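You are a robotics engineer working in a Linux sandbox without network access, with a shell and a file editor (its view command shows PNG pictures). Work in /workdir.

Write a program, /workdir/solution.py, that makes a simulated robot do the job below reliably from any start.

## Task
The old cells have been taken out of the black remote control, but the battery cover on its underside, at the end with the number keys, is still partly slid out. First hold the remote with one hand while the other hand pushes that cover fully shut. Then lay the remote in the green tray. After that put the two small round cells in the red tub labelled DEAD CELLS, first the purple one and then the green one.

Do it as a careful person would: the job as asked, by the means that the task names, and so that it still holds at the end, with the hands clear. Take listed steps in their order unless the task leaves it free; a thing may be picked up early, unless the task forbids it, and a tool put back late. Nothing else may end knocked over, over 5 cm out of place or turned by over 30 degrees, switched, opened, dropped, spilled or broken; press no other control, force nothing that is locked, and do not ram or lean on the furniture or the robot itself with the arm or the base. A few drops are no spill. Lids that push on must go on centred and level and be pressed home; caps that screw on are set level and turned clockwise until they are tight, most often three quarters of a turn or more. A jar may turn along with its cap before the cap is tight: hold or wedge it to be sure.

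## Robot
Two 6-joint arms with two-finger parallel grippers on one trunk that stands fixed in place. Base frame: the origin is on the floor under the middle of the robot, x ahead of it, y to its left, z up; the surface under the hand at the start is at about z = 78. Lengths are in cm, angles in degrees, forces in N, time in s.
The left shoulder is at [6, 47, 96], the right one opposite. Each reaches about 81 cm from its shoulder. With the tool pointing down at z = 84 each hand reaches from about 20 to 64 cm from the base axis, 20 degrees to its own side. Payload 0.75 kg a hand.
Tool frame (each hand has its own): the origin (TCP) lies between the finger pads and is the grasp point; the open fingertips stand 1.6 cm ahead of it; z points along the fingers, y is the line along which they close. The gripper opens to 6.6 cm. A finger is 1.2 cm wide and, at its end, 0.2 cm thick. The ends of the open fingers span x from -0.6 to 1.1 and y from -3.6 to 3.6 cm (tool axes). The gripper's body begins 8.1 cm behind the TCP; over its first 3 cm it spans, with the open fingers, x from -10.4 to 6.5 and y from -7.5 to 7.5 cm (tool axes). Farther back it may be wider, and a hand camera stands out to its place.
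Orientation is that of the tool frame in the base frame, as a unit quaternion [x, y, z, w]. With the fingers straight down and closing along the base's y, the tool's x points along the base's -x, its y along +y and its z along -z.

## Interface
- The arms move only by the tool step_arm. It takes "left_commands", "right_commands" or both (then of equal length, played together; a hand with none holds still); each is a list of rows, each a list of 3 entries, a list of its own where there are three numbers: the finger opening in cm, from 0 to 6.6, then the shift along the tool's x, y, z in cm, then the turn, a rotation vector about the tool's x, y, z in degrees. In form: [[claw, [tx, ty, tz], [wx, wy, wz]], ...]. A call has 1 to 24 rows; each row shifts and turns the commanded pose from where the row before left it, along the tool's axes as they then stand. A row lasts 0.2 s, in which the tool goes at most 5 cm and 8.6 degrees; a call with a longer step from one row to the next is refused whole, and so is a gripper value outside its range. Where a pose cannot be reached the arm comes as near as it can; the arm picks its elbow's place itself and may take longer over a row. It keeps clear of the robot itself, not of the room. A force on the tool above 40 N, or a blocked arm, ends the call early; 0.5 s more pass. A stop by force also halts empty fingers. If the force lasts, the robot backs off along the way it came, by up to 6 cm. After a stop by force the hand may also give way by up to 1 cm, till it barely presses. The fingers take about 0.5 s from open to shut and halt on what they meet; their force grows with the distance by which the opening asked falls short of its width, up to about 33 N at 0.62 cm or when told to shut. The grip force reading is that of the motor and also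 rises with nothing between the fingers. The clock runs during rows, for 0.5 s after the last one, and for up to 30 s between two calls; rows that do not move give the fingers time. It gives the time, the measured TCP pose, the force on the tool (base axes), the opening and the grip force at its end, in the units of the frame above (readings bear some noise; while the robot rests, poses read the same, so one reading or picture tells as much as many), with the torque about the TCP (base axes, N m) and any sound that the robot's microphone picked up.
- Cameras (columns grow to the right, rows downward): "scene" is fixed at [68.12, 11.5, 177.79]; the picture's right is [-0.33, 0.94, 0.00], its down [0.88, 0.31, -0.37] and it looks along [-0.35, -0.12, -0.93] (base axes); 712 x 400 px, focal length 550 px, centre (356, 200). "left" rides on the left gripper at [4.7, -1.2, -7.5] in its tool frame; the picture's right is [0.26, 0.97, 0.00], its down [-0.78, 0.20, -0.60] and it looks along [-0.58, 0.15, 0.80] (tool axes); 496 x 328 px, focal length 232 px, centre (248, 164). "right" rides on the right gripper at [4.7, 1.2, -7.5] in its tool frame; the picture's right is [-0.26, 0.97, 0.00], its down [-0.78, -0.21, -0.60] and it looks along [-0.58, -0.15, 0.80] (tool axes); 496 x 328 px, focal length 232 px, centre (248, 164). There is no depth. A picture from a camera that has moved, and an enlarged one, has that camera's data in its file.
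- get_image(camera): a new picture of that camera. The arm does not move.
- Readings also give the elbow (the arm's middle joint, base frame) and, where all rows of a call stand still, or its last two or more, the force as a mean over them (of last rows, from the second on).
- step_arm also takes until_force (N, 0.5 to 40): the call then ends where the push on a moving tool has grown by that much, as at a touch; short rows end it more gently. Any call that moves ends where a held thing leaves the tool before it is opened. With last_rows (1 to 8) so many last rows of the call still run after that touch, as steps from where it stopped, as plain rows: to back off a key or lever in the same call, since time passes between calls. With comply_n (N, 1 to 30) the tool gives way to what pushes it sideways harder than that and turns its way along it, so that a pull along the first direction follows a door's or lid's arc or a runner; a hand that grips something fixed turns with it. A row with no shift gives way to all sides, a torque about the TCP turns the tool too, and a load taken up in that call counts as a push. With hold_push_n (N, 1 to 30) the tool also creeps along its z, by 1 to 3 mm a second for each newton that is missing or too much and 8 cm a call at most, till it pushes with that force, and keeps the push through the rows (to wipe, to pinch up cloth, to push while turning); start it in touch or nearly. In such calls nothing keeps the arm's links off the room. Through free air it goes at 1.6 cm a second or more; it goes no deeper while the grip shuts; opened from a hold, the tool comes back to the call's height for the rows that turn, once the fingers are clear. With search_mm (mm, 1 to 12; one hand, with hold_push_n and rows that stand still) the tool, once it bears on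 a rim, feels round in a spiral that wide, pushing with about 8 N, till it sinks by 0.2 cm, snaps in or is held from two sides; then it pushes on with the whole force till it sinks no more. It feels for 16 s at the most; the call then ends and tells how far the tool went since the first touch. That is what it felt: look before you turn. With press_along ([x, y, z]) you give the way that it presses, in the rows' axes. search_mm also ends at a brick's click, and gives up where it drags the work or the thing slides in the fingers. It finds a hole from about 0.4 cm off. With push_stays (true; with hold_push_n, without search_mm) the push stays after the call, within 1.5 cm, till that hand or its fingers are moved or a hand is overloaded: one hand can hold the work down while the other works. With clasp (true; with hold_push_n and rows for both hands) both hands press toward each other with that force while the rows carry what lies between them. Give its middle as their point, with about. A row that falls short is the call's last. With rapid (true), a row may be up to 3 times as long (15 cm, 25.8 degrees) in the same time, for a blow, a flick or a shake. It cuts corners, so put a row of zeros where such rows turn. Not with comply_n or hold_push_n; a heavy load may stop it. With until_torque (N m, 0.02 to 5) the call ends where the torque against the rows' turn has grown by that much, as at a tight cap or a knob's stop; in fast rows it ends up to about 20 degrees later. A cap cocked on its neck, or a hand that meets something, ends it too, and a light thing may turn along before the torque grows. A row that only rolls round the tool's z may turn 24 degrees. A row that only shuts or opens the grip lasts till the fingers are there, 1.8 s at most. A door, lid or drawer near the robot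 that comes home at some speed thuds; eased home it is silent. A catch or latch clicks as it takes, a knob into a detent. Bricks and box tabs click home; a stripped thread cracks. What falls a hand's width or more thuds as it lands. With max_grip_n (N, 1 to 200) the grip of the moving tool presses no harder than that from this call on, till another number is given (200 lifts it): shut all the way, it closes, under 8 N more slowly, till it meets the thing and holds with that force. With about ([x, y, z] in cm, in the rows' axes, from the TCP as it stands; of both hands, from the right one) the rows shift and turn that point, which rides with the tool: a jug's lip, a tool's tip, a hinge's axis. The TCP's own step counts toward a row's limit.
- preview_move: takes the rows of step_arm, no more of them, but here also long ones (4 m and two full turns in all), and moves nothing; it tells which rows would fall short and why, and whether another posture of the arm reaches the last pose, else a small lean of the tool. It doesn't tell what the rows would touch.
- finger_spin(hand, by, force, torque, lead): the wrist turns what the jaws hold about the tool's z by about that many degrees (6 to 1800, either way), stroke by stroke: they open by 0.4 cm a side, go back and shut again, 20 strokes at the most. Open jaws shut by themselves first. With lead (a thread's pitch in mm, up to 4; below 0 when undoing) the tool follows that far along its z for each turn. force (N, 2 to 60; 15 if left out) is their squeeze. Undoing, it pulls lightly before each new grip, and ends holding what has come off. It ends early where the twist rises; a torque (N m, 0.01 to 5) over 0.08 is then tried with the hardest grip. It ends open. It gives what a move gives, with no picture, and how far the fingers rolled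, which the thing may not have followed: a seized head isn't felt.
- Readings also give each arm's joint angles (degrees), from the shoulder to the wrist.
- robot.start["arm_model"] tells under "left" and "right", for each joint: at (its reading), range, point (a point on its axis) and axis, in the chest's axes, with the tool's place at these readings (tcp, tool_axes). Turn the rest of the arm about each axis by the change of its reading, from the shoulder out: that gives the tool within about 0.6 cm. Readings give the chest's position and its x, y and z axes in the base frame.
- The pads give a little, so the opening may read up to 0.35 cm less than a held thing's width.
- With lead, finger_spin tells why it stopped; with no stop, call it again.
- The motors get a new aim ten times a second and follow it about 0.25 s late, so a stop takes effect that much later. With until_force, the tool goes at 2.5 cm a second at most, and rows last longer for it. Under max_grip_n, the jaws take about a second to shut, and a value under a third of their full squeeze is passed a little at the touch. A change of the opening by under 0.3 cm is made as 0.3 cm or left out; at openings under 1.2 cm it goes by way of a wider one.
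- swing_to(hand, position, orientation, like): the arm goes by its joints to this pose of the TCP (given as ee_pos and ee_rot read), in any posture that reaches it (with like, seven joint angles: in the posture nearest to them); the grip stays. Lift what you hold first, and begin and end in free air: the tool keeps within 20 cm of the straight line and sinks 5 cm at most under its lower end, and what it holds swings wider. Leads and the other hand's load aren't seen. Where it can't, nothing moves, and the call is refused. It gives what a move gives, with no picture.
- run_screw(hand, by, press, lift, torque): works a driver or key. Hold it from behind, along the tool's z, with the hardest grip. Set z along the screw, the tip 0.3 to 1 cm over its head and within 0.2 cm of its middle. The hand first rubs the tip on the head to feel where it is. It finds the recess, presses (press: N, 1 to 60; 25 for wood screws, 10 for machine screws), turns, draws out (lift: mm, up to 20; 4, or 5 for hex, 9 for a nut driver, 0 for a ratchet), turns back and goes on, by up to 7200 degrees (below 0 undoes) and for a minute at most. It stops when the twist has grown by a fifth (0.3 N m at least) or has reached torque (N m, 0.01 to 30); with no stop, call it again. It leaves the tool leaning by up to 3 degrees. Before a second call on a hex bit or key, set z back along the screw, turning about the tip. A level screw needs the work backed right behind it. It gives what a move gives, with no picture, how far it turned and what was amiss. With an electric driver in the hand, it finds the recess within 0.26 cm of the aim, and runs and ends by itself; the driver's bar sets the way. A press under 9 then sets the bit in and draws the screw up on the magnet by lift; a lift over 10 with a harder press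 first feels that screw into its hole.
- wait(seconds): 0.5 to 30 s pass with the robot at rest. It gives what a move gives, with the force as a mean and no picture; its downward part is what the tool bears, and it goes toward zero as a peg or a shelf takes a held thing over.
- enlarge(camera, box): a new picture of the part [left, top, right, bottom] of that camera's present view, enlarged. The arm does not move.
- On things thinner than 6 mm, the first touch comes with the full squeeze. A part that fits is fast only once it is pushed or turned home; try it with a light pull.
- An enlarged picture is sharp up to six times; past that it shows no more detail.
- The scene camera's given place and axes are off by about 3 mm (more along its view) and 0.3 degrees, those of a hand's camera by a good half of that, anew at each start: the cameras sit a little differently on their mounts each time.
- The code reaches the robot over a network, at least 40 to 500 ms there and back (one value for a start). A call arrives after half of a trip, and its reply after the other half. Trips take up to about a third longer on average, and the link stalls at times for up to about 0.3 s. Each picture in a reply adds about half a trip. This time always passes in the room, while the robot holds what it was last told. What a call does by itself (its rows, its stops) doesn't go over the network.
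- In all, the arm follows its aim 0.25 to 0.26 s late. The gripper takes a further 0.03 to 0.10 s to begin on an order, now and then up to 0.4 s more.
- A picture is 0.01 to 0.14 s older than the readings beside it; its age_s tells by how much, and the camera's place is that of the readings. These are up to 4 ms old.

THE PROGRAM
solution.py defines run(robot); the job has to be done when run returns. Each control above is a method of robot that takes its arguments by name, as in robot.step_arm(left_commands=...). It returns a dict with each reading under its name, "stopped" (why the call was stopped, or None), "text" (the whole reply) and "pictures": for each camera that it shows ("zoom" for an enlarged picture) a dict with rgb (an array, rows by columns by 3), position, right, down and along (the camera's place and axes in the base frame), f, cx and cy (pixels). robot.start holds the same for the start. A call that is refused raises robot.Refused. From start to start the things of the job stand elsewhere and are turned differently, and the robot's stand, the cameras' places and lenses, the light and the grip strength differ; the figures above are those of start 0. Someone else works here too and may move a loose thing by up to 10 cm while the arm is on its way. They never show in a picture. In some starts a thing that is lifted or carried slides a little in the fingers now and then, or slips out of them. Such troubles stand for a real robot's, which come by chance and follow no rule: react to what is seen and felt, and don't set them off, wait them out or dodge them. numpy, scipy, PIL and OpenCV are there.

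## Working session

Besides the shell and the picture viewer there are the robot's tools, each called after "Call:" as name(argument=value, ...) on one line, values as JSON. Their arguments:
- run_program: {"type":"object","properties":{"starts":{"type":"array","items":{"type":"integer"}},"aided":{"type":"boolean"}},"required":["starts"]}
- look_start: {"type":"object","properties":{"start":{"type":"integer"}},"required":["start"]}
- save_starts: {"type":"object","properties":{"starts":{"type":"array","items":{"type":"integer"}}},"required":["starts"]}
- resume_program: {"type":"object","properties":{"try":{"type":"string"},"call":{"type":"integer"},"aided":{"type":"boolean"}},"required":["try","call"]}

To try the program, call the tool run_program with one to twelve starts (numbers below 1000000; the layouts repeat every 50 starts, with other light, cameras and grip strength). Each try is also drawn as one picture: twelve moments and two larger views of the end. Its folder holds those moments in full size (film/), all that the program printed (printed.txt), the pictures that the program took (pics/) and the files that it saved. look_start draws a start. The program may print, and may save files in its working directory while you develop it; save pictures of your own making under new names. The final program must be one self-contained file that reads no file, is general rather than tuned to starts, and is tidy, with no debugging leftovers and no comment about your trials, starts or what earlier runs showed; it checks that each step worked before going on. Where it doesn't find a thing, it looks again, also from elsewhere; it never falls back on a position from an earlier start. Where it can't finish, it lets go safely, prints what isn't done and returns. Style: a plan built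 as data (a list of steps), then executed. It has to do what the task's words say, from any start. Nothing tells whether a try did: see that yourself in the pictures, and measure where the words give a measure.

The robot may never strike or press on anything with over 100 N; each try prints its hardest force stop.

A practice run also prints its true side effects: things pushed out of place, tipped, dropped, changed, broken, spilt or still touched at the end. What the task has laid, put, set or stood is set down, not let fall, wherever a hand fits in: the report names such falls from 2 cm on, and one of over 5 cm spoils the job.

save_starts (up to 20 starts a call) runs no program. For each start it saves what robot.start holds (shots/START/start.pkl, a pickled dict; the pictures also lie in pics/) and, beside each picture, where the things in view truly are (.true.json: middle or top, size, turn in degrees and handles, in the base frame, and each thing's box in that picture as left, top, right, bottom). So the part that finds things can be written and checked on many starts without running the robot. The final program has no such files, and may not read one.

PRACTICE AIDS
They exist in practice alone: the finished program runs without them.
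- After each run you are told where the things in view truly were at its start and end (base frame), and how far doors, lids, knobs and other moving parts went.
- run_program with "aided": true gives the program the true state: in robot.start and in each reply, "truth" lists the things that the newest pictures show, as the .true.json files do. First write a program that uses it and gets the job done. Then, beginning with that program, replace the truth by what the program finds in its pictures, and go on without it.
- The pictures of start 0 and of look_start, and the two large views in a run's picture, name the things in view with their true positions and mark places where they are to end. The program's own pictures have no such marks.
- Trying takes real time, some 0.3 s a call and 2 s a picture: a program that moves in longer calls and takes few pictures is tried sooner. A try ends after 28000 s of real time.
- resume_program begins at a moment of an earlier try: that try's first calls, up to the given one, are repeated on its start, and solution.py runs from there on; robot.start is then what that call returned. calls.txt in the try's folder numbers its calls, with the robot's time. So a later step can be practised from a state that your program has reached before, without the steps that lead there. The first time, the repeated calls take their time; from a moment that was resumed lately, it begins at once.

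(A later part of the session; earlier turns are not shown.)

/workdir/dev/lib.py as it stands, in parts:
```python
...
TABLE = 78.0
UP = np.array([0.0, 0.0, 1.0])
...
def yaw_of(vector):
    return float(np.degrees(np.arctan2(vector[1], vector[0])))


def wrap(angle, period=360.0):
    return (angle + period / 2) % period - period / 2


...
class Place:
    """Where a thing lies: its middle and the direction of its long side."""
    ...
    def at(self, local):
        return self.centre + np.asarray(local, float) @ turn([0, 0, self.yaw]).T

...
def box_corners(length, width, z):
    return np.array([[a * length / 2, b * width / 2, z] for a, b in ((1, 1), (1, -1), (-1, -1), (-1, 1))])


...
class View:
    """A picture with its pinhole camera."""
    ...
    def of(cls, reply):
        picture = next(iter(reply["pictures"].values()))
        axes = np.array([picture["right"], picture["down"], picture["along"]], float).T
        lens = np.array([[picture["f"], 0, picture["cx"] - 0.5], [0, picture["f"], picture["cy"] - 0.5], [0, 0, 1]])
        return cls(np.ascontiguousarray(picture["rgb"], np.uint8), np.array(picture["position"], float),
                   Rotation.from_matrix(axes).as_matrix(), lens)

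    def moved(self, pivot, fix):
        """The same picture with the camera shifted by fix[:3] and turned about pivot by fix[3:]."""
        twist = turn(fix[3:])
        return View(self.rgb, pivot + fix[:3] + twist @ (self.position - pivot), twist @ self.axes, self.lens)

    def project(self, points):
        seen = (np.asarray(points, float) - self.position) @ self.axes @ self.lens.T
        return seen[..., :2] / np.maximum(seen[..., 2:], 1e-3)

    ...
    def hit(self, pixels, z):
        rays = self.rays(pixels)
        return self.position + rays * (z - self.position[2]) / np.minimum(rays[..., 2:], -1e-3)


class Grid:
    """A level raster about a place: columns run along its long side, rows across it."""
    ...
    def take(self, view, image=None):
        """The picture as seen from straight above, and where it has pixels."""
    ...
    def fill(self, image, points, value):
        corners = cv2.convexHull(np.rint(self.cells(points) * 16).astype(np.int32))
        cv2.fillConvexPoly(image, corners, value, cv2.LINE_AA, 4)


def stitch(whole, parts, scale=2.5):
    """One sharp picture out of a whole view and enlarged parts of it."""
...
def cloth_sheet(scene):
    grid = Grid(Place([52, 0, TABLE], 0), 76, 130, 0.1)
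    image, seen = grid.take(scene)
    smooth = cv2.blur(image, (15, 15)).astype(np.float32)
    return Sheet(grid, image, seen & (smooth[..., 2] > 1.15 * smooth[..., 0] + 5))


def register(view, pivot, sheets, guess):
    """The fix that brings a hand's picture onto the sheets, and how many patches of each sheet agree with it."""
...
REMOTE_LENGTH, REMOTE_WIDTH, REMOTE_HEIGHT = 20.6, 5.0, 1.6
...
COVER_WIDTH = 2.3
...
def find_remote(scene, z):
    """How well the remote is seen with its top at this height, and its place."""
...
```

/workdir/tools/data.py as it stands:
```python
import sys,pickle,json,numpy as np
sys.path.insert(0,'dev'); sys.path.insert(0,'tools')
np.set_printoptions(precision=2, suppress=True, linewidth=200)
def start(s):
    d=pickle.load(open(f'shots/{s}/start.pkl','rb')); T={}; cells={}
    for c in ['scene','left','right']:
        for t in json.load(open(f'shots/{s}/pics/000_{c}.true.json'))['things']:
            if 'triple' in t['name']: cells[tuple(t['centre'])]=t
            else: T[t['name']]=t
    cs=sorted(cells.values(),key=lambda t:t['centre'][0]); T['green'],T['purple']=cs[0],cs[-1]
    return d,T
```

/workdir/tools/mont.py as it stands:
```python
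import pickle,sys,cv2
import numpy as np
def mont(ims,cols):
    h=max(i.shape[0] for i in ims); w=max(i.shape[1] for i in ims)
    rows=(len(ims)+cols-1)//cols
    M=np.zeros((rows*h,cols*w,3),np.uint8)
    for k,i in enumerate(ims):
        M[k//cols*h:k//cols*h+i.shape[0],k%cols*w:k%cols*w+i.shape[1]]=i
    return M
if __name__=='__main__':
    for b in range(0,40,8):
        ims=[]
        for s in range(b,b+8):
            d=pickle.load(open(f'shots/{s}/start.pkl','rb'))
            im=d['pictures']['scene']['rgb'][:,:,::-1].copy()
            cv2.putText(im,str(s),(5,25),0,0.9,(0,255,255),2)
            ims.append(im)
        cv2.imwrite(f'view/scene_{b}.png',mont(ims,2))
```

```bash
cd /workdir; python3 - <<'E'
import sys,time; sys.path.insert(0,'tools')
from data import *
from lib import *
from mont import mont
ims=[];S={}
for s in range(40):
    d,T=start(s)
    for cam in ('scene','right','left'):
        rgb=d['pictures'][cam]['rgb']; hsv=cv2.cvtColor(rgb.astype(np.float32)/255,cv2.COLOR_RGB2HSV)
        for t in json.load(open(f'shots/{s}/pics/000_{cam}.true.json'))['things']:
            n=t['name']
            if 'triple' in n: n='green' if t['centre']==T['green']['centre'] else 'purple'
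            if n in('green','purple','dead cell tub') and 'box' in t:
                l,tp,r,b=t['box']; h=hsv[max(tp,0):b,max(l,0):r].reshape(-1,3)
                lo,hi={'green':(90,180),'purple':(280,355),'dead cell tub':(-20,25)}[n]
                hh=(h[:,0]-lo)%360+lo; m=(hh<hi)&(h[:,1]>.25)
                if m.sum()>5: S.setdefault((n,cam),[]).append([np.median(hh[m]),np.median(h[m,1]),np.median(h[m,2])])
                if n!='dead cell tub' and cam=='right' and s<24:
                    cx,cy=(l+r)//2,(tp+b)//2; c=cv2.getRectSubPix(rgb,(40,40),(cx,cy)); ims.append(cv2.resize(c,None,fx=2.5,fy=2.5,interpolation=cv2.INTER_CUBIC)[...,::-1])
    v=View.of({'pictures':{'s':d['pictures']['scene']}})
    im=Grid(Place(T['ready tray']['top'],90),20,14,.5).take(v)[0]; h=cv2.cvtColor(im.astype(np.float32)/255,cv2.COLOR_RGB2HSV).reshape(-1,3)
    S.setdefault(('tray','scene'),[]).append(np.median(h,0))
for k,v in S.items(): v=np.array(v); print(k,len(v),'min',v.min(0),'med',np.median(v,0),'max',v.max(0))
A=mont(ims,14)
L=pickle.load(open(f'runs/004_start14/log.pkl','rb'))
V=[View.of(r) for tag,cam,last,r in L if cam=='scene']; v=stitch(V[0],V[1:])
B=Grid(Place([50,0,78],90),112,56,.08).take(v)[0][::-1,:,::-1]
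cv2.imwrite('view/a.png',np.vstack([A,B]))
E
```

```text
('purple', 'scene') 40 min [323.41   0.42   0.42] med [333.68   0.5    0.56] max [343.58   0.57   0.79]
('dead cell tub', 'scene') 40 min [5.26 0.61 0.47] med [8.09 0.7  0.65] max [9.08 0.75 0.85]
('green', 'scene') 40 min [138.69   0.38   0.37] med [150.     0.47   0.49] max [163.01   0.53   0.74]
('purple', 'right') 38 min [314.57   0.34   0.38] med [335.39   0.45   0.62] max [342.35   0.54   0.76]
('dead cell tub', 'right') 39 min [5.45 0.6  0.38] med [8.18 0.71 0.65] max [9.26 0.8  0.85]
('green', 'right') 40 min [133.43   0.35   0.25] med [147.41   0.46   0.53] max [158.4    0.56   0.75]
('tray', 'scene') 40 min [105.     0.32   0.37] med [122.53   0.39   0.51] max [136.84   0.43   0.73]
('purple', 'left') 5 min [328.     0.37   0.44] med [337.24   0.42   0.59] max [338.95   0.48   0.79]
('dead cell tub', 'left') 5 min [-1.02  0.45  0.36] med [2.45 0.56 0.41] max [6.03 0.6  0.63]
('green', 'left') 13 min [138.08   0.38   0.48] med [143.05   0.47   0.6 ] max [151.95   0.54   0.79]
```

View /workdir/view/a.png

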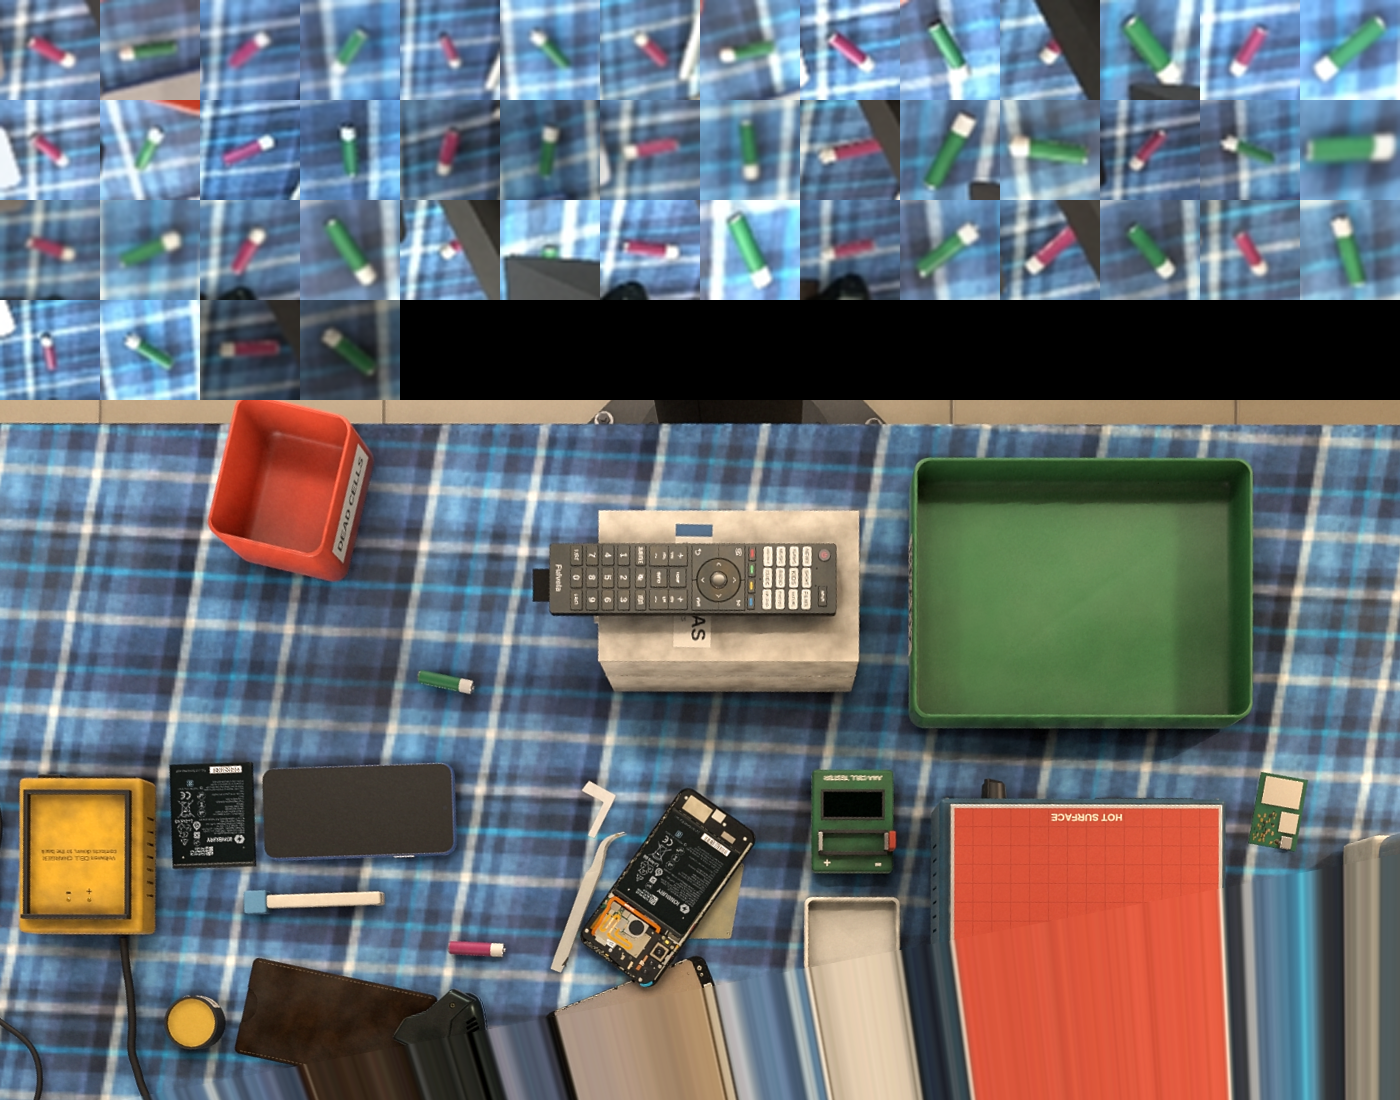

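```bash
cd /workdir; python3 - <<'E'
import sys,time; sys.path.insert(0,'tools')
from data import *
from lib import *
from mont import mont
L=pickle.load(open('runs/007_start0/log.pkl','rb'))
R=[r['pictures']['right']['rgb'][...,::-1] for n,kw,r in L if n=='get_image' and kw['camera']=='right']
Lf=[r['pictures']['left']['rgb'][...,::-1] for n,kw,r in L if n=='get_image' and kw['camera']=='left']
cv2.imwrite('view/a.png',mont([R[1],R[2],R[-3],R[-1],Lf[2],Lf[-1]],3))
E
```

```text
(no output)
```

View /workdir/view/a.png

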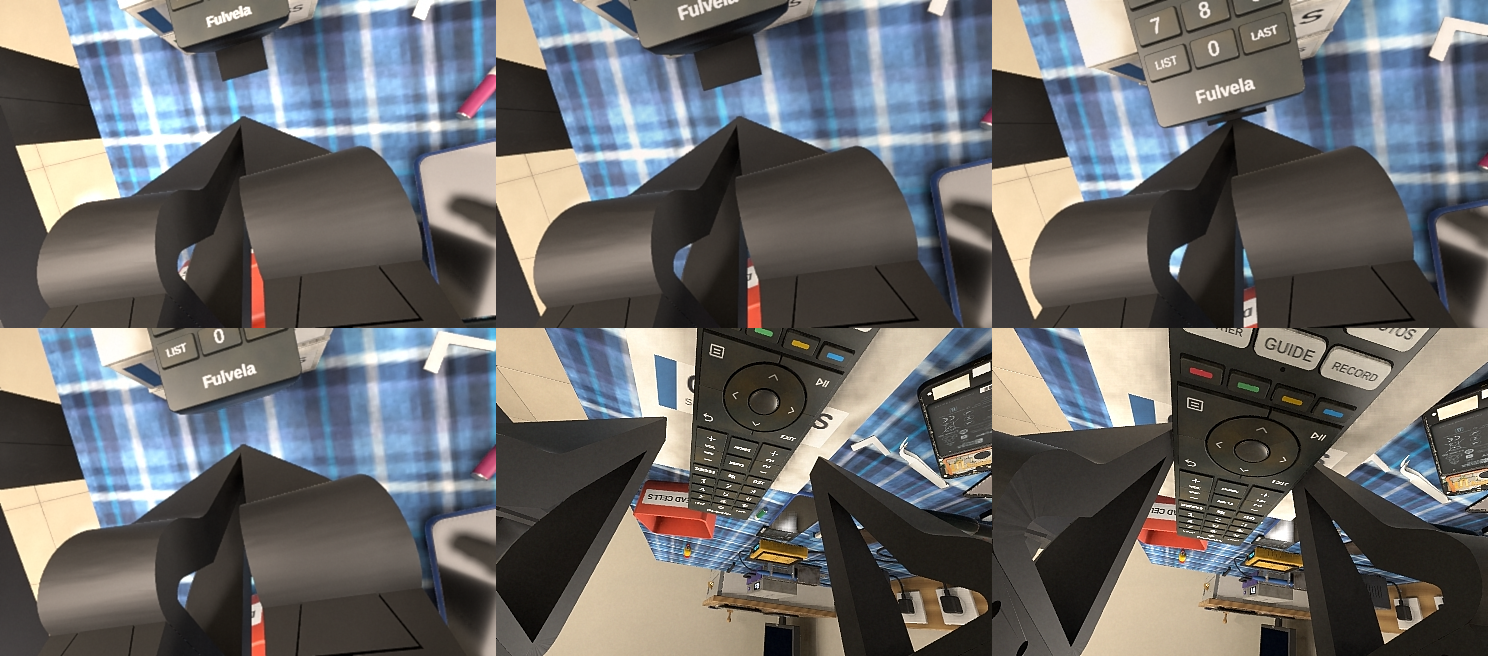

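```bash
cd /workdir; ls src dev tools runs; cat > src/40_things.py <<'E'


def cover_out(view, remote):
    """How far the cover stands out from the remote's end and where its edge's middle is, or None if unseen."""
    step = 0.03
    grid = Grid(Place(remote.at([REMOTE_LENGTH / 2 + 0.6, 0, 0.05 - REMOTE_HEIGHT]), remote.yaw), 4.0, 7.0, step)
    image, seen = grid.take(view)
    blueness = image[..., 2] - 0.5 * image[..., 0].astype(np.float32)
    level = cv2.GaussianBlur(np.log(blueness.clip(0) + 15), (0, 0), 1.2)
    rise = np.gradient(level, axis=1) * cv2.erode(seen.astype(np.uint8), np.ones((9, 9), np.uint8))
    dark = level < (np.percentile(level[seen], 10) + np.percentile(level[seen], 70)) / 2 if seen.any() else seen
    across, cols = (np.arange(grid.size[1]) - grid.middle[1]) * step, np.arange(grid.size[0])
    best = (0, None, None)
    for slant in np.tan(np.radians(np.arange(-6, 6.1, 1.5))):
        shear = np.float32([[1, slant, -slant * grid.middle[1]], [0, 1, 0]])
        edge = cv2.warpAffine(rise * dark, shear, grid.size, flags=cv2.INTER_LINEAR | cv2.WARP_INVERSE_MAP)
        for middle in np.arange(-0.9, 0.91, 0.1):
            off = across - middle
            cover, one, other = (np.median(edge[rows], axis=0)
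                                 for rows in (np.abs(off) < 1.0, np.abs(off - 1.7) < 0.4, np.abs(off + 1.7) < 0.4))
            body = np.minimum(one, other)
            full = edge[np.abs(off) < COVER_WIDTH / 2, cover.argmax()].mean() + edge[np.abs(np.abs(off) - 1.7) < 0.5, body.argmax()].mean()
            if full > best[0] and min(cover.max(), body.max()) > 0.02:
                ends = [np.average(cols, weights=(p - 0.6 * p.max()).clip(0) * (np.abs(cols - p.argmax()) < 5))
                        for p in (cover, body)]
                best = (full, (ends[0] - ends[1]) * step, grid.points([ends[0] + slant * middle / step, grid.middle[1] + middle / step]))
    return best[1:]


# ---------------------------------------------------------------- finding the tray, the tub and the cells

# hue from, hue to, least saturation
COLOURS = {"cloth": (190, 245, 0.3), "tray": (85, 165, 0.18), "tub": (-6, 20, 0.4),
           "purple": (300, 352, 0.27), "green": (112, 172, 0.27)}
# length, width, height
BINS = {"tray": (26.0, 20.0, 4.0), "tub": (11.0, 9.0, 6.0)}
BIN_FLOOR = TABLE + 0.3
CELL_LENGTH, CELL_RADIUS, CELL_CAP = 4.4, 0.52, 1.05


def colour_mask(rgb, name):
    low, high, saturation = COLOURS[name]
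    hsv = cv2.cvtColor(cv2.GaussianBlur(rgb.astype(np.float32) / 255, (0, 0), 0.7), cv2.COLOR_RGB2HSV)
    return ((hsv[..., 0] - low) % 360 < high - low) & (hsv[..., 1] > saturation) & (hsv[..., 2] > 0.12)


def bin_outline(name, place, camera):
    """The outline that a tray or tub shows to a camera, carried to the height of its rim."""
    length, width, height = BINS[name]
    rim = place.at(np.vstack([box_corners(length, width - 1, 0), box_corners(length - 1, width, 0)]))
    foot = rim - height * UP
    return np.vstack([rim, camera + (foot - camera) * (camera[2] - rim[0, 2]) / (camera[2] - foot[0, 2])])


def find_bin(views, name, near, reach):
    """The place of the rim of the tray or tub within reach of near, or None. Parts of it may be hidden."""
    length, width, height = BINS[name]
    signs = [colour_mask(view.rgb, name).astype(np.float32) - colour_mask(view.rgb, "cloth") for view in views]
    place, score = Place([near[0], near[1], TABLE + height], 0), 0
    for angles, reach, step in ((np.arange(0, 180, 6), reach, 0.4), (np.arange(-90, 90, 6), 2.5, 0.2), (np.arange(-5, 5.1, 1), 1.2, 0.1)):
        found, margin = [], 2 * (1.0 + 0.8 * height)
        for yaw in place.yaw + angles:
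            trial, total = Place(place.centre, yaw), 0
            small = Grid(trial, length + margin, width + margin, step)
            large = Grid(trial, length + margin + 2 * reach, width + margin + 2 * reach, step)
            for view, sign in zip(views, signs):
                inside = np.zeros(small.size[::-1], np.uint8)
                small.fill(inside, bin_outline(name, trial, view.position), 255)
                ring = cv2.dilate(inside, np.ones((2 * int(1.0 / step) + 1,) * 2, np.uint8))
                flat, seen = large.take(view, sign)
                total = total + cv2.matchTemplate(flat * seen, (2 * np.float32(inside) - ring) / 255, cv2.TM_CCORR)
            row, col = np.unravel_index(total.argmax(), total.shape)
            offset = np.array([col, row]) - (np.array(total.shape[::-1]) - 1) / 2
            found.append((total.max() * step ** 2, Place(large.points(large.middle + offset), yaw)))
        score, place = max(found, key=lambda match: match[0])
    return place if score > 0.45 * length * width else None


def find_cells(view, colour, near, reach, floor=TABLE):
    """The places of cells of this colour within reach of near, likeliest first. Their yaw points to the pale cap."""
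    step, barrel = 0.06, CELL_LENGTH - CELL_CAP - 0.15
    grid = Grid(Place([near[0], near[1], floor + CELL_RADIUS], 0), 2 * reach, 2 * reach, step)
    share, seen = grid.take(view, colour_mask(view.rgb, colour).astype(np.uint8) * 255)
    blobs = cv2.morphologyEx(((share > 127) & seen).astype(np.uint8), cv2.MORPH_CLOSE, np.ones((5, 5), np.uint8))
    blobs = cv2.morphologyEx(blobs, cv2.MORPH_OPEN, cv2.getStructuringElement(cv2.MORPH_ELLIPSE, (7, 7)))
    count, labels, stats, _ = cv2.connectedComponentsWithStats(blobs)
    found = []
    for label in range(1, count):
        left, top, wide, high, area = stats[label]
        if not 1.3 < area * step ** 2 < 10:
            continue
        points = grid.points(np.argwhere(labels[top:top + high, left:left + wide] == label)[:, ::-1] + [left, top])
        spread, ways = np.linalg.eigh(np.cov(points[:, :2].T))
        (width, length), centre, axis = np.sqrt(12 * spread), points.mean(0), np.r_[ways[:, 1], 0]
        toward = view.position - centre
        side = toward - axis * (toward @ axis)
        side /= np.linalg.norm(side)
        width *= side[2]
        if not (0.7 * barrel < length < 1.35 * barrel and 0.5 < width < 1.5):
            continue
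        ends = [Grid(Place(centre + sign * axis * (length / 2 + 0.5), yaw_of(axis)), 0.6, 0.6, 0.1).take(view)[0]
                for sign in (1, -1)]
        paleness = [float(end[..., :2].min(2).mean()) for end in ends]
        axis = axis if paleness[0] > paleness[1] else -axis
        bulge = np.pi / 4 * CELL_RADIUS * side
        centre = view.hit(view.project(centre), centre[2] + bulge[2]) - bulge + axis * (CELL_CAP - 0.15) / 2
        found.append((abs(length - barrel) + 2 * abs(width - 2 * CELL_RADIUS), Place(centre, yaw_of(axis))))
    return [place for _, place in sorted(found, key=lambda match: match[0])]
E
cat > tools/build.sh <<'E'
#!/bin/bash
cd /workdir
cat $(ls src/*.py | sort) > dev/lib.py
if [ "$1" = final ]; then cp dev/lib.py solution.py; elif [ -n "$1" ]; then cat dev/lib.py "$@" > solution.py; fi
E
chmod +x tools/build.sh; tools/build.sh
cat > tools/t_things.py <<'E'
import sys,time; sys.path.insert(0,'tools')
from data import *
from lib import *
E={}
for s in range(40):
    d,T=start(s); v=stitch(View.of({'pictures':{'s':d['pictures']['scene']}}),[]); out=[]
    t=time.time()
    for n,tn,near,reach in (('tray','ready tray',(44,28),28),('tub','dead cell tub',(42,-30),27)):
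        p=find_bin([v],n,near,reach); t0=T[tn]; c=np.array(t0.get('centre',t0.get('top')))
        if p is None: out.append(n+' none'); continue
        e=np.r_[(p.centre-c)[:2],wrap(p.yaw-t0['yaw']-(90 if n=='tray' else 0),180)]; E.setdefault(n,[]).append(e)
        if np.abs(e[:2]).max()>1.2 or abs(e[2])>6: out.append(f'{n} {e}')
    for n in ('purple','green'):
        P=find_cells(v,n,(52,-22),30)
        if not P: out.append(n+' none'); continue
        p=P[0]; e=np.r_[(p.centre-T[n]['centre'])[:2],wrap(p.yaw-T[n]['yaw'])]; E.setdefault(n,[]).append(e)
        if np.abs(e[:2]).max()>1.2 or abs(e[2])>8 or len(P)>1: out.append(f'{n} {e} {len(P)}')
    if out: print(s,*out)
print(time.time()-t)
for k,e in E.items(): print(k,np.median(e,0),np.median(np.abs(e),0))
E
python3 tools/t_things.py
python3 - <<'E'
import sys,time; sys.path.insert(0,'tools')
from data import *
from lib import *
L=pickle.load(open('runs/007_start0/log.pkl','rb'))
V=[View.of(r) for n,kw,r in L if kw.get('camera')=='scene']; sc=stitch(V[0],V[1:]); cloth=cloth_sheet(sc); rem=find_remote(sc,88.3)[1]
for n,kw,r in L:
    if n=='step_arm': last=r
    if kw.get('camera')=='right':
        p=np.array(last['right_ee_pos']); v=View.of(r); fix,ag=register(v,p,[cloth],np.zeros(6)); t=time.time()
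        print(cover_out(v.moved(p,fix),rem),[x['now'] for x in r['truth'] if 'cover' in x['name']],round(time.time()-t,2))
E
```

```text
dev:
e1.py
e2.py
e3.py
e4.py
kin.py
lib.py
lib0.py
reg.py

runs:
003_start0
004_start14
004_start2
004_start25
005_start4
006_start4
007_start0

src:
10_base.py
20_view.py
30_remote.py
50_arm.py

tools:
data.py
mont.py
summ.py
t_reg.py
t_remote.py
0.5101504325866699
tray [0.   0.15 0.  ] [0.25 0.3  0.  ]
tub [-0.07 -0.14  0.  ] [0.28 0.32 1.  ]
purple [-0.01  0.02  0.09] [0.28 0.24 0.89]
green [-0.07  0.02  0.61] [0.27 0.22 1.24]
(np.float64(1.7322444633736067), array([ 44.91, -11.97,  86.75])) [1.5] 0.04
(np.float64(1.8483181325316562), array([ 44.91, -12.  ,  86.75])) [1.5] 0.03
(np.float64(1.5263739426988814), array([ 44.91, -12.  ,  86.75])) [1.5] 0.04
(np.float64(1.7285700128476054), array([ 44.91, -12.  ,  86.75])) [1.5] 0.04
(np.float64(1.4670096779103163), array([ 44.91, -11.79,  86.75])) [1.28] 0.04
(np.float64(0.7771358201039966), array([ 45.41, -11.15,  86.75])) [0.7] 0.04
(np.float64(0.037994429484314335), array([ 44.21, -13.07,  86.75])) [0.34] 0.04
(np.float64(-2.2294820175772907), array([ 44.5 , -10.58,  86.75])) [0.23] 0.04
(np.float64(0.029672740865621845), array([ 44.51, -12.43,  86.75])) [-0.0] 0.04
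(np.float64(-0.011833226969225662), array([ 44.8 , -10.  ,  86.75])) [0.0] 0.04
```

```bash
cd /workdir; ls; ls src dev tools runs; cat src/10_base.py src/20_view.py
```

```text
dev
pics
runs
shots
solution.py
src
start0
tools
view
dev:
e1.py
e2.py
e3.py
e4.py
kin.py
lib.py
lib0.py
reg.py

runs:
003_start0
004_start14
004_start2
004_start25
005_start4
006_start4
007_start0

src:
10_base.py
20_view.py
30_remote.py
40_things.py
50_arm.py

tools:
build.sh
data.py
mont.py
summ.py
t_reg.py
t_remote.py
t_things.py
import cv2
import numpy as np
from scipy.optimize import least_squares
from scipy.spatial.transform import Rotation

TABLE = 78.0
UP = np.array([0.0, 0.0, 1.0])


class Trouble(Exception):
    """A step did not work as planned."""


# ---------------------------------------------------------------- geometry

def turn(vector):
    """Rotation matrix of a rotation vector in degrees."""
    return cv2.Rodrigues(np.radians(np.asarray(vector, float)))[0]


def turn_vector(matrix):
    return np.degrees(Rotation.from_matrix(matrix).as_rotvec())


def heading(yaw):
    return np.array([np.cos(np.radians(yaw)), np.sin(np.radians(yaw)), 0.0])


def yaw_of(vector):
    return float(np.degrees(np.arctan2(vector[1], vector[0])))


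def wrap(angle, period=360.0):
    return (angle + period / 2) % period - period / 2


def tool_axes(yaw, pitch=0.0, roll=0.0):
    """Fingers down with the camera's side facing away from yaw, then leant toward yaw and sideways."""
    return turn([0, 0, yaw]) @ turn([roll, 0, 0]) @ turn([0, -pitch, 0]) @ np.diag([-1.0, 1.0, -1.0])


class Place:
    """Where a thing lies: its middle and the direction of its long side."""

    def __init__(self, centre, yaw):
        self.centre, self.yaw = np.array(centre, float), float(yaw)

    def at(self, local):
        return self.centre + np.asarray(local, float) @ turn([0, 0, self.yaw]).T

    def local(self, points):
        return (np.asarray(points, float) - self.centre) @ turn([0, 0, self.yaw])


def box_corners(length, width, z):
    return np.array([[a * length / 2, b * width / 2, z] for a, b in ((1, 1), (1, -1), (-1, -1), (-1, 1))])


# ---------------------------------------------------------------- pictures

class View:
    """A picture with its pinhole camera."""

    def __init__(self, rgb, position, axes, lens):
        self.rgb, self.position, self.axes, self.lens = rgb, position, axes, lens

    @classmethod
    def of(cls, reply):
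        picture = next(iter(reply["pictures"].values()))
        axes = np.array([picture["right"], picture["down"], picture["along"]], float).T
        lens = np.array([[picture["f"], 0, picture["cx"] - 0.5], [0, picture["f"], picture["cy"] - 0.5], [0, 0, 1]])
        return cls(np.ascontiguousarray(picture["rgb"], np.uint8), np.array(picture["position"], float),
                   Rotation.from_matrix(axes).as_matrix(), lens)

    def moved(self, pivot, fix):
        """The same picture with the camera shifted by fix[:3] and turned about pivot by fix[3:]."""
        twist = turn(fix[3:])
        return View(self.rgb, pivot + fix[:3] + twist @ (self.position - pivot), twist @ self.axes, self.lens)

    def project(self, points):
        seen = (np.asarray(points, float) - self.position) @ self.axes @ self.lens.T
        return seen[..., :2] / np.maximum(seen[..., 2:], 1e-3)

    def rays(self, pixels):
        pixels = np.asarray(pixels, float)
        return np.concatenate([pixels, np.ones_like(pixels[..., :1])], -1) @ np.linalg.inv(self.lens).T @ self.axes.T

    def hit(self, pixels, z):
        rays = self.rays(pixels)
        return self.position + rays * (z - self.position[2]) / np.minimum(rays[..., 2:], -1e-3)


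class Grid:
    """A level raster about a place: columns run along its long side, rows across it."""

    def __init__(self, place, length, width, step):
        self.place, self.step = place, step
        self.size = (int(round(length / step)), int(round(width / step)))
        self.middle = (np.array(self.size) - 1) / 2

    def points(self, cells):
        flat = (np.asarray(cells, float) - self.middle) * self.step
        return self.place.at(np.concatenate([flat, np.zeros_like(flat[..., :1])], -1))

    def cells(self, points):
        return self.place.local(points)[..., :2] / self.step + self.middle

    def to_picture(self, view):
        origin, along, across = self.points([[0, 0], [1, 0], [0, 1]])
        return view.lens @ view.axes.T @ np.column_stack([along - origin, across - origin, origin - view.position])

    def take(self, view, image=None):
        """The picture as seen from straight above, and where it has pixels."""
        image = view.rgb if image is None else image
        matrix, flags = self.to_picture(view), cv2.INTER_LINEAR | cv2.WARP_INVERSE_MAP
        flat = cv2.warpPerspective(image, matrix, self.size, flags=flags, borderMode=cv2.BORDER_REPLICATE)
        seen = cv2.warpPerspective(np.full(image.shape[:2], 255, np.uint8), matrix, self.size, flags=flags) > 250
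        row, col = np.ogrid[:self.size[1], :self.size[0]]
        return flat, seen & (matrix[2, 0] * col + matrix[2, 1] * row + matrix[2, 2] > 0)

    def fill(self, image, points, value):
        corners = cv2.convexHull(np.rint(self.cells(points) * 16).astype(np.int32))
        cv2.fillConvexPoly(image, corners, value, cv2.LINE_AA, 4)


def stitch(whole, parts, scale=2.5):
    """One sharp picture out of a whole view and enlarged parts of it."""
    lens = np.array([[scale, 0, (scale - 1) / 2], [0, scale, (scale - 1) / 2], [0, 0, 1]]) @ whole.lens
    base = cv2.resize(whole.rgb, None, fx=scale, fy=scale, interpolation=cv2.INTER_CUBIC).astype(np.float32)
    total, weight = base * 0.01, np.full(base.shape[:2], 0.01, np.float32)
    for part in parts:
        matrix, size = (lens @ np.linalg.inv(part.lens))[:2], base.shape[1::-1]
        inner = np.zeros(part.rgb.shape[:2], np.uint8)
        inner[2:-2, 2:-2] = 1
        share = cv2.warpAffine(cv2.distanceTransform(inner, cv2.DIST_L1, 3).clip(0, 20), matrix, size)
        image = cv2.warpAffine(part.rgb, matrix, size, flags=cv2.INTER_CUBIC).astype(np.float32)
        gain = np.float32(base[share > 0].mean(0) / image[share > 0].mean(0))
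        total += image * gain * share[..., None]
        weight += share
    return View((total / weight[..., None]).clip(0, 255).astype(np.uint8), whole.position, whole.axes, lens)


def detail(image, fine, coarse):
    """The pattern in a picture, free of its brightness and colour cast."""
    level = np.log(image.astype(np.float32) + 20)
    return cv2.GaussianBlur(level, (0, 0), fine) - cv2.GaussianBlur(level, (0, 0), coarse)


def peak(scores):
    """Offset of the best score from the middle, that score, and a matrix for how sharply it is fixed."""
    row, col = np.unravel_index(scores.argmax(), scores.shape)
    if not (0 < row < scores.shape[0] - 1 and 0 < col < scores.shape[1] - 1):
        return None
    n = scores[row - 1:row + 2, col - 1:col + 2].astype(float)
    slope = np.array([n[1, 2] - n[1, 0], n[2, 1] - n[0, 1]]) / 2
    mixed = (n[2, 2] + n[0, 0] - n[0, 2] - n[2, 0]) / 4
    bend, ways = np.linalg.eigh(-np.array([[n[1, 2] + n[1, 0] - 2 * n[1, 1], mixed],
                                           [mixed, n[2, 1] + n[0, 1] - 2 * n[1, 1]]]))
    bend = bend.clip(1e-3, None)
    offset = np.array([col, row]) + (ways @ (ways.T @ slope / bend)).clip(-1, 1) - (np.array(scores.shape[::-1]) - 1) / 2
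    return offset, n[1, 1], (ways * np.sqrt((bend / 0.05).clip(0, 1))).T


# ---------------------------------------------------------------- where a hand truly is

class Sheet:
    """A level, patterned surface as the scene camera saw it."""

    def __init__(self, grid, image, usable):
        self.grid, self.image, self.usable = grid, image, usable.astype(np.float32)

    def patches(self, view, pattern, scale, half, reach):
        """For patches of the surface: their place, their expected pixel and match scores round it."""
        shrink = np.array([[scale, 0, (scale - 1) / 2], [0, scale, (scale - 1) / 2], [0, 0, 1]])
        matrix, size = shrink @ self.grid.to_picture(view), pattern.shape[1::-1]
        image = cv2.warpPerspective(self.image, matrix, size, borderMode=cv2.BORDER_REPLICATE)
        usable = cv2.blur(cv2.warpPerspective(self.usable, matrix, size), (2 * half + 1,) * 2)
        expected = detail(image, 0.8, 6 * scale + 1)
        padded = cv2.copyMakeBorder(pattern, reach, reach, reach, reach, cv2.BORDER_CONSTANT, value=0)
        for row in range(half, size[1] - half, half):
            for col in range(half, size[0] - half, half):
                if usable[row, col] < 0.85:
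                    continue
                pixel = (np.array([col, row]) + 0.5) / scale - 0.5
                ray = view.rays(pixel)
                patch = expected[row - half:row + half + 1, col - half:col + half + 1]
                if ray[2] < -0.3 * np.linalg.norm(ray) and patch.std() > 0.015:
                    window = padded[row - half:row + half + 1 + 2 * reach, col - half:col + half + 1 + 2 * reach]
                    yield (view.hit(pixel, self.grid.place.centre[2]), pixel,
                           cv2.matchTemplate(window, patch, cv2.TM_CCOEFF_NORMED))


def cloth_sheet(scene):
    grid = Grid(Place([52, 0, TABLE], 0), 76, 130, 0.1)
    image, seen = grid.take(scene)
    smooth = cv2.blur(image, (15, 15)).astype(np.float32)
    return Sheet(grid, image, seen & (smooth[..., 2] > 1.15 * smooth[..., 0] + 5))


def register(view, pivot, sheets, guess):
    """The fix that brings a hand's picture onto the sheets, and how many patches of each sheet agree with it."""
    small = cv2.resize(view.rgb, None, fx=0.5, fy=0.5, interpolation=cv2.INTER_AREA)
    pattern = {0.5: detail(small, 0.8, 4), 1: detail(view.rgb, 0.8, 7)}

    def polish(fix, scale, half, reach):
        found = []
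        for index, sheet in enumerate(sheets):
            for point, pixel, scores in sheet.patches(view.moved(pivot, fix), pattern[scale], scale, half, reach):
                best = peak(scores)
                if best is not None and best[1] > 0.6:
                    found.append((index, point, pixel + best[0] / scale, best[2]))
        if len(found) < 6:
            return fix, np.zeros(len(sheets), int)
        index, points, pixels, weights = (np.array(column) for column in zip(*found))

        def miss(trial):
            return np.einsum("nij,nj->ni", weights, view.moved(pivot, trial).project(points) - pixels)

        fix = least_squares(lambda trial: np.r_[miss(trial).ravel(), (trial - guess) / [1, 1, 1, 6, 6, 6]], fix,
                            loss="cauchy", f_scale=0.7 / scale, max_nfev=25).x
        return fix, np.bincount(index[np.linalg.norm(miss(fix), axis=1) < 1.2 / scale], minlength=len(sheets))

    reach, rough, origin = 26, view.moved(pivot, guess), pivot + guess[:3]
    patches = [patch for sheet in sheets for patch in sheet.patches(rough, pattern[0.5], 0.5, 11, reach)]
    if len(patches) < 6:
        return guess, np.zeros(len(sheets), int)
    steps = np.arange(-9.0, 9.5)
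    turns = np.stack(np.meshgrid(steps, steps, steps), -1).reshape(-1, 3)
    twists = Rotation.from_rotvec(np.radians(turns)).as_matrix()
    votes = np.zeros(len(turns))
    for point, pixel, scores in patches:
        seen = ((point - origin) @ twists + origin - rough.position) @ rough.axes @ rough.lens.T
        col, row = (np.rint((seen[:, :2] / seen[:, 2:] - pixel) / 2).astype(int) + reach + 1).clip(0, 2 * reach + 2).T
        votes += np.pad(cv2.dilate(scores, np.ones((5, 5))), 1).clip(0.2, None)[row, col] ** 2
    starts = [guess]
    for _ in range(3):
        best = votes.argmax()
        starts.append(np.r_[guess[:3], turn_vector(twists[best] @ turn(guess[3:]))])
        votes[np.abs(turns - turns[best]).max(1) < 3.5] = 0
    results = [polish(polish(start, 0.5, 11, 7)[0], 0.5, 11, 4) for start in starts]
    return polish(max(results, key=lambda result: result[1].sum())[0], 1, 18, 5)
```

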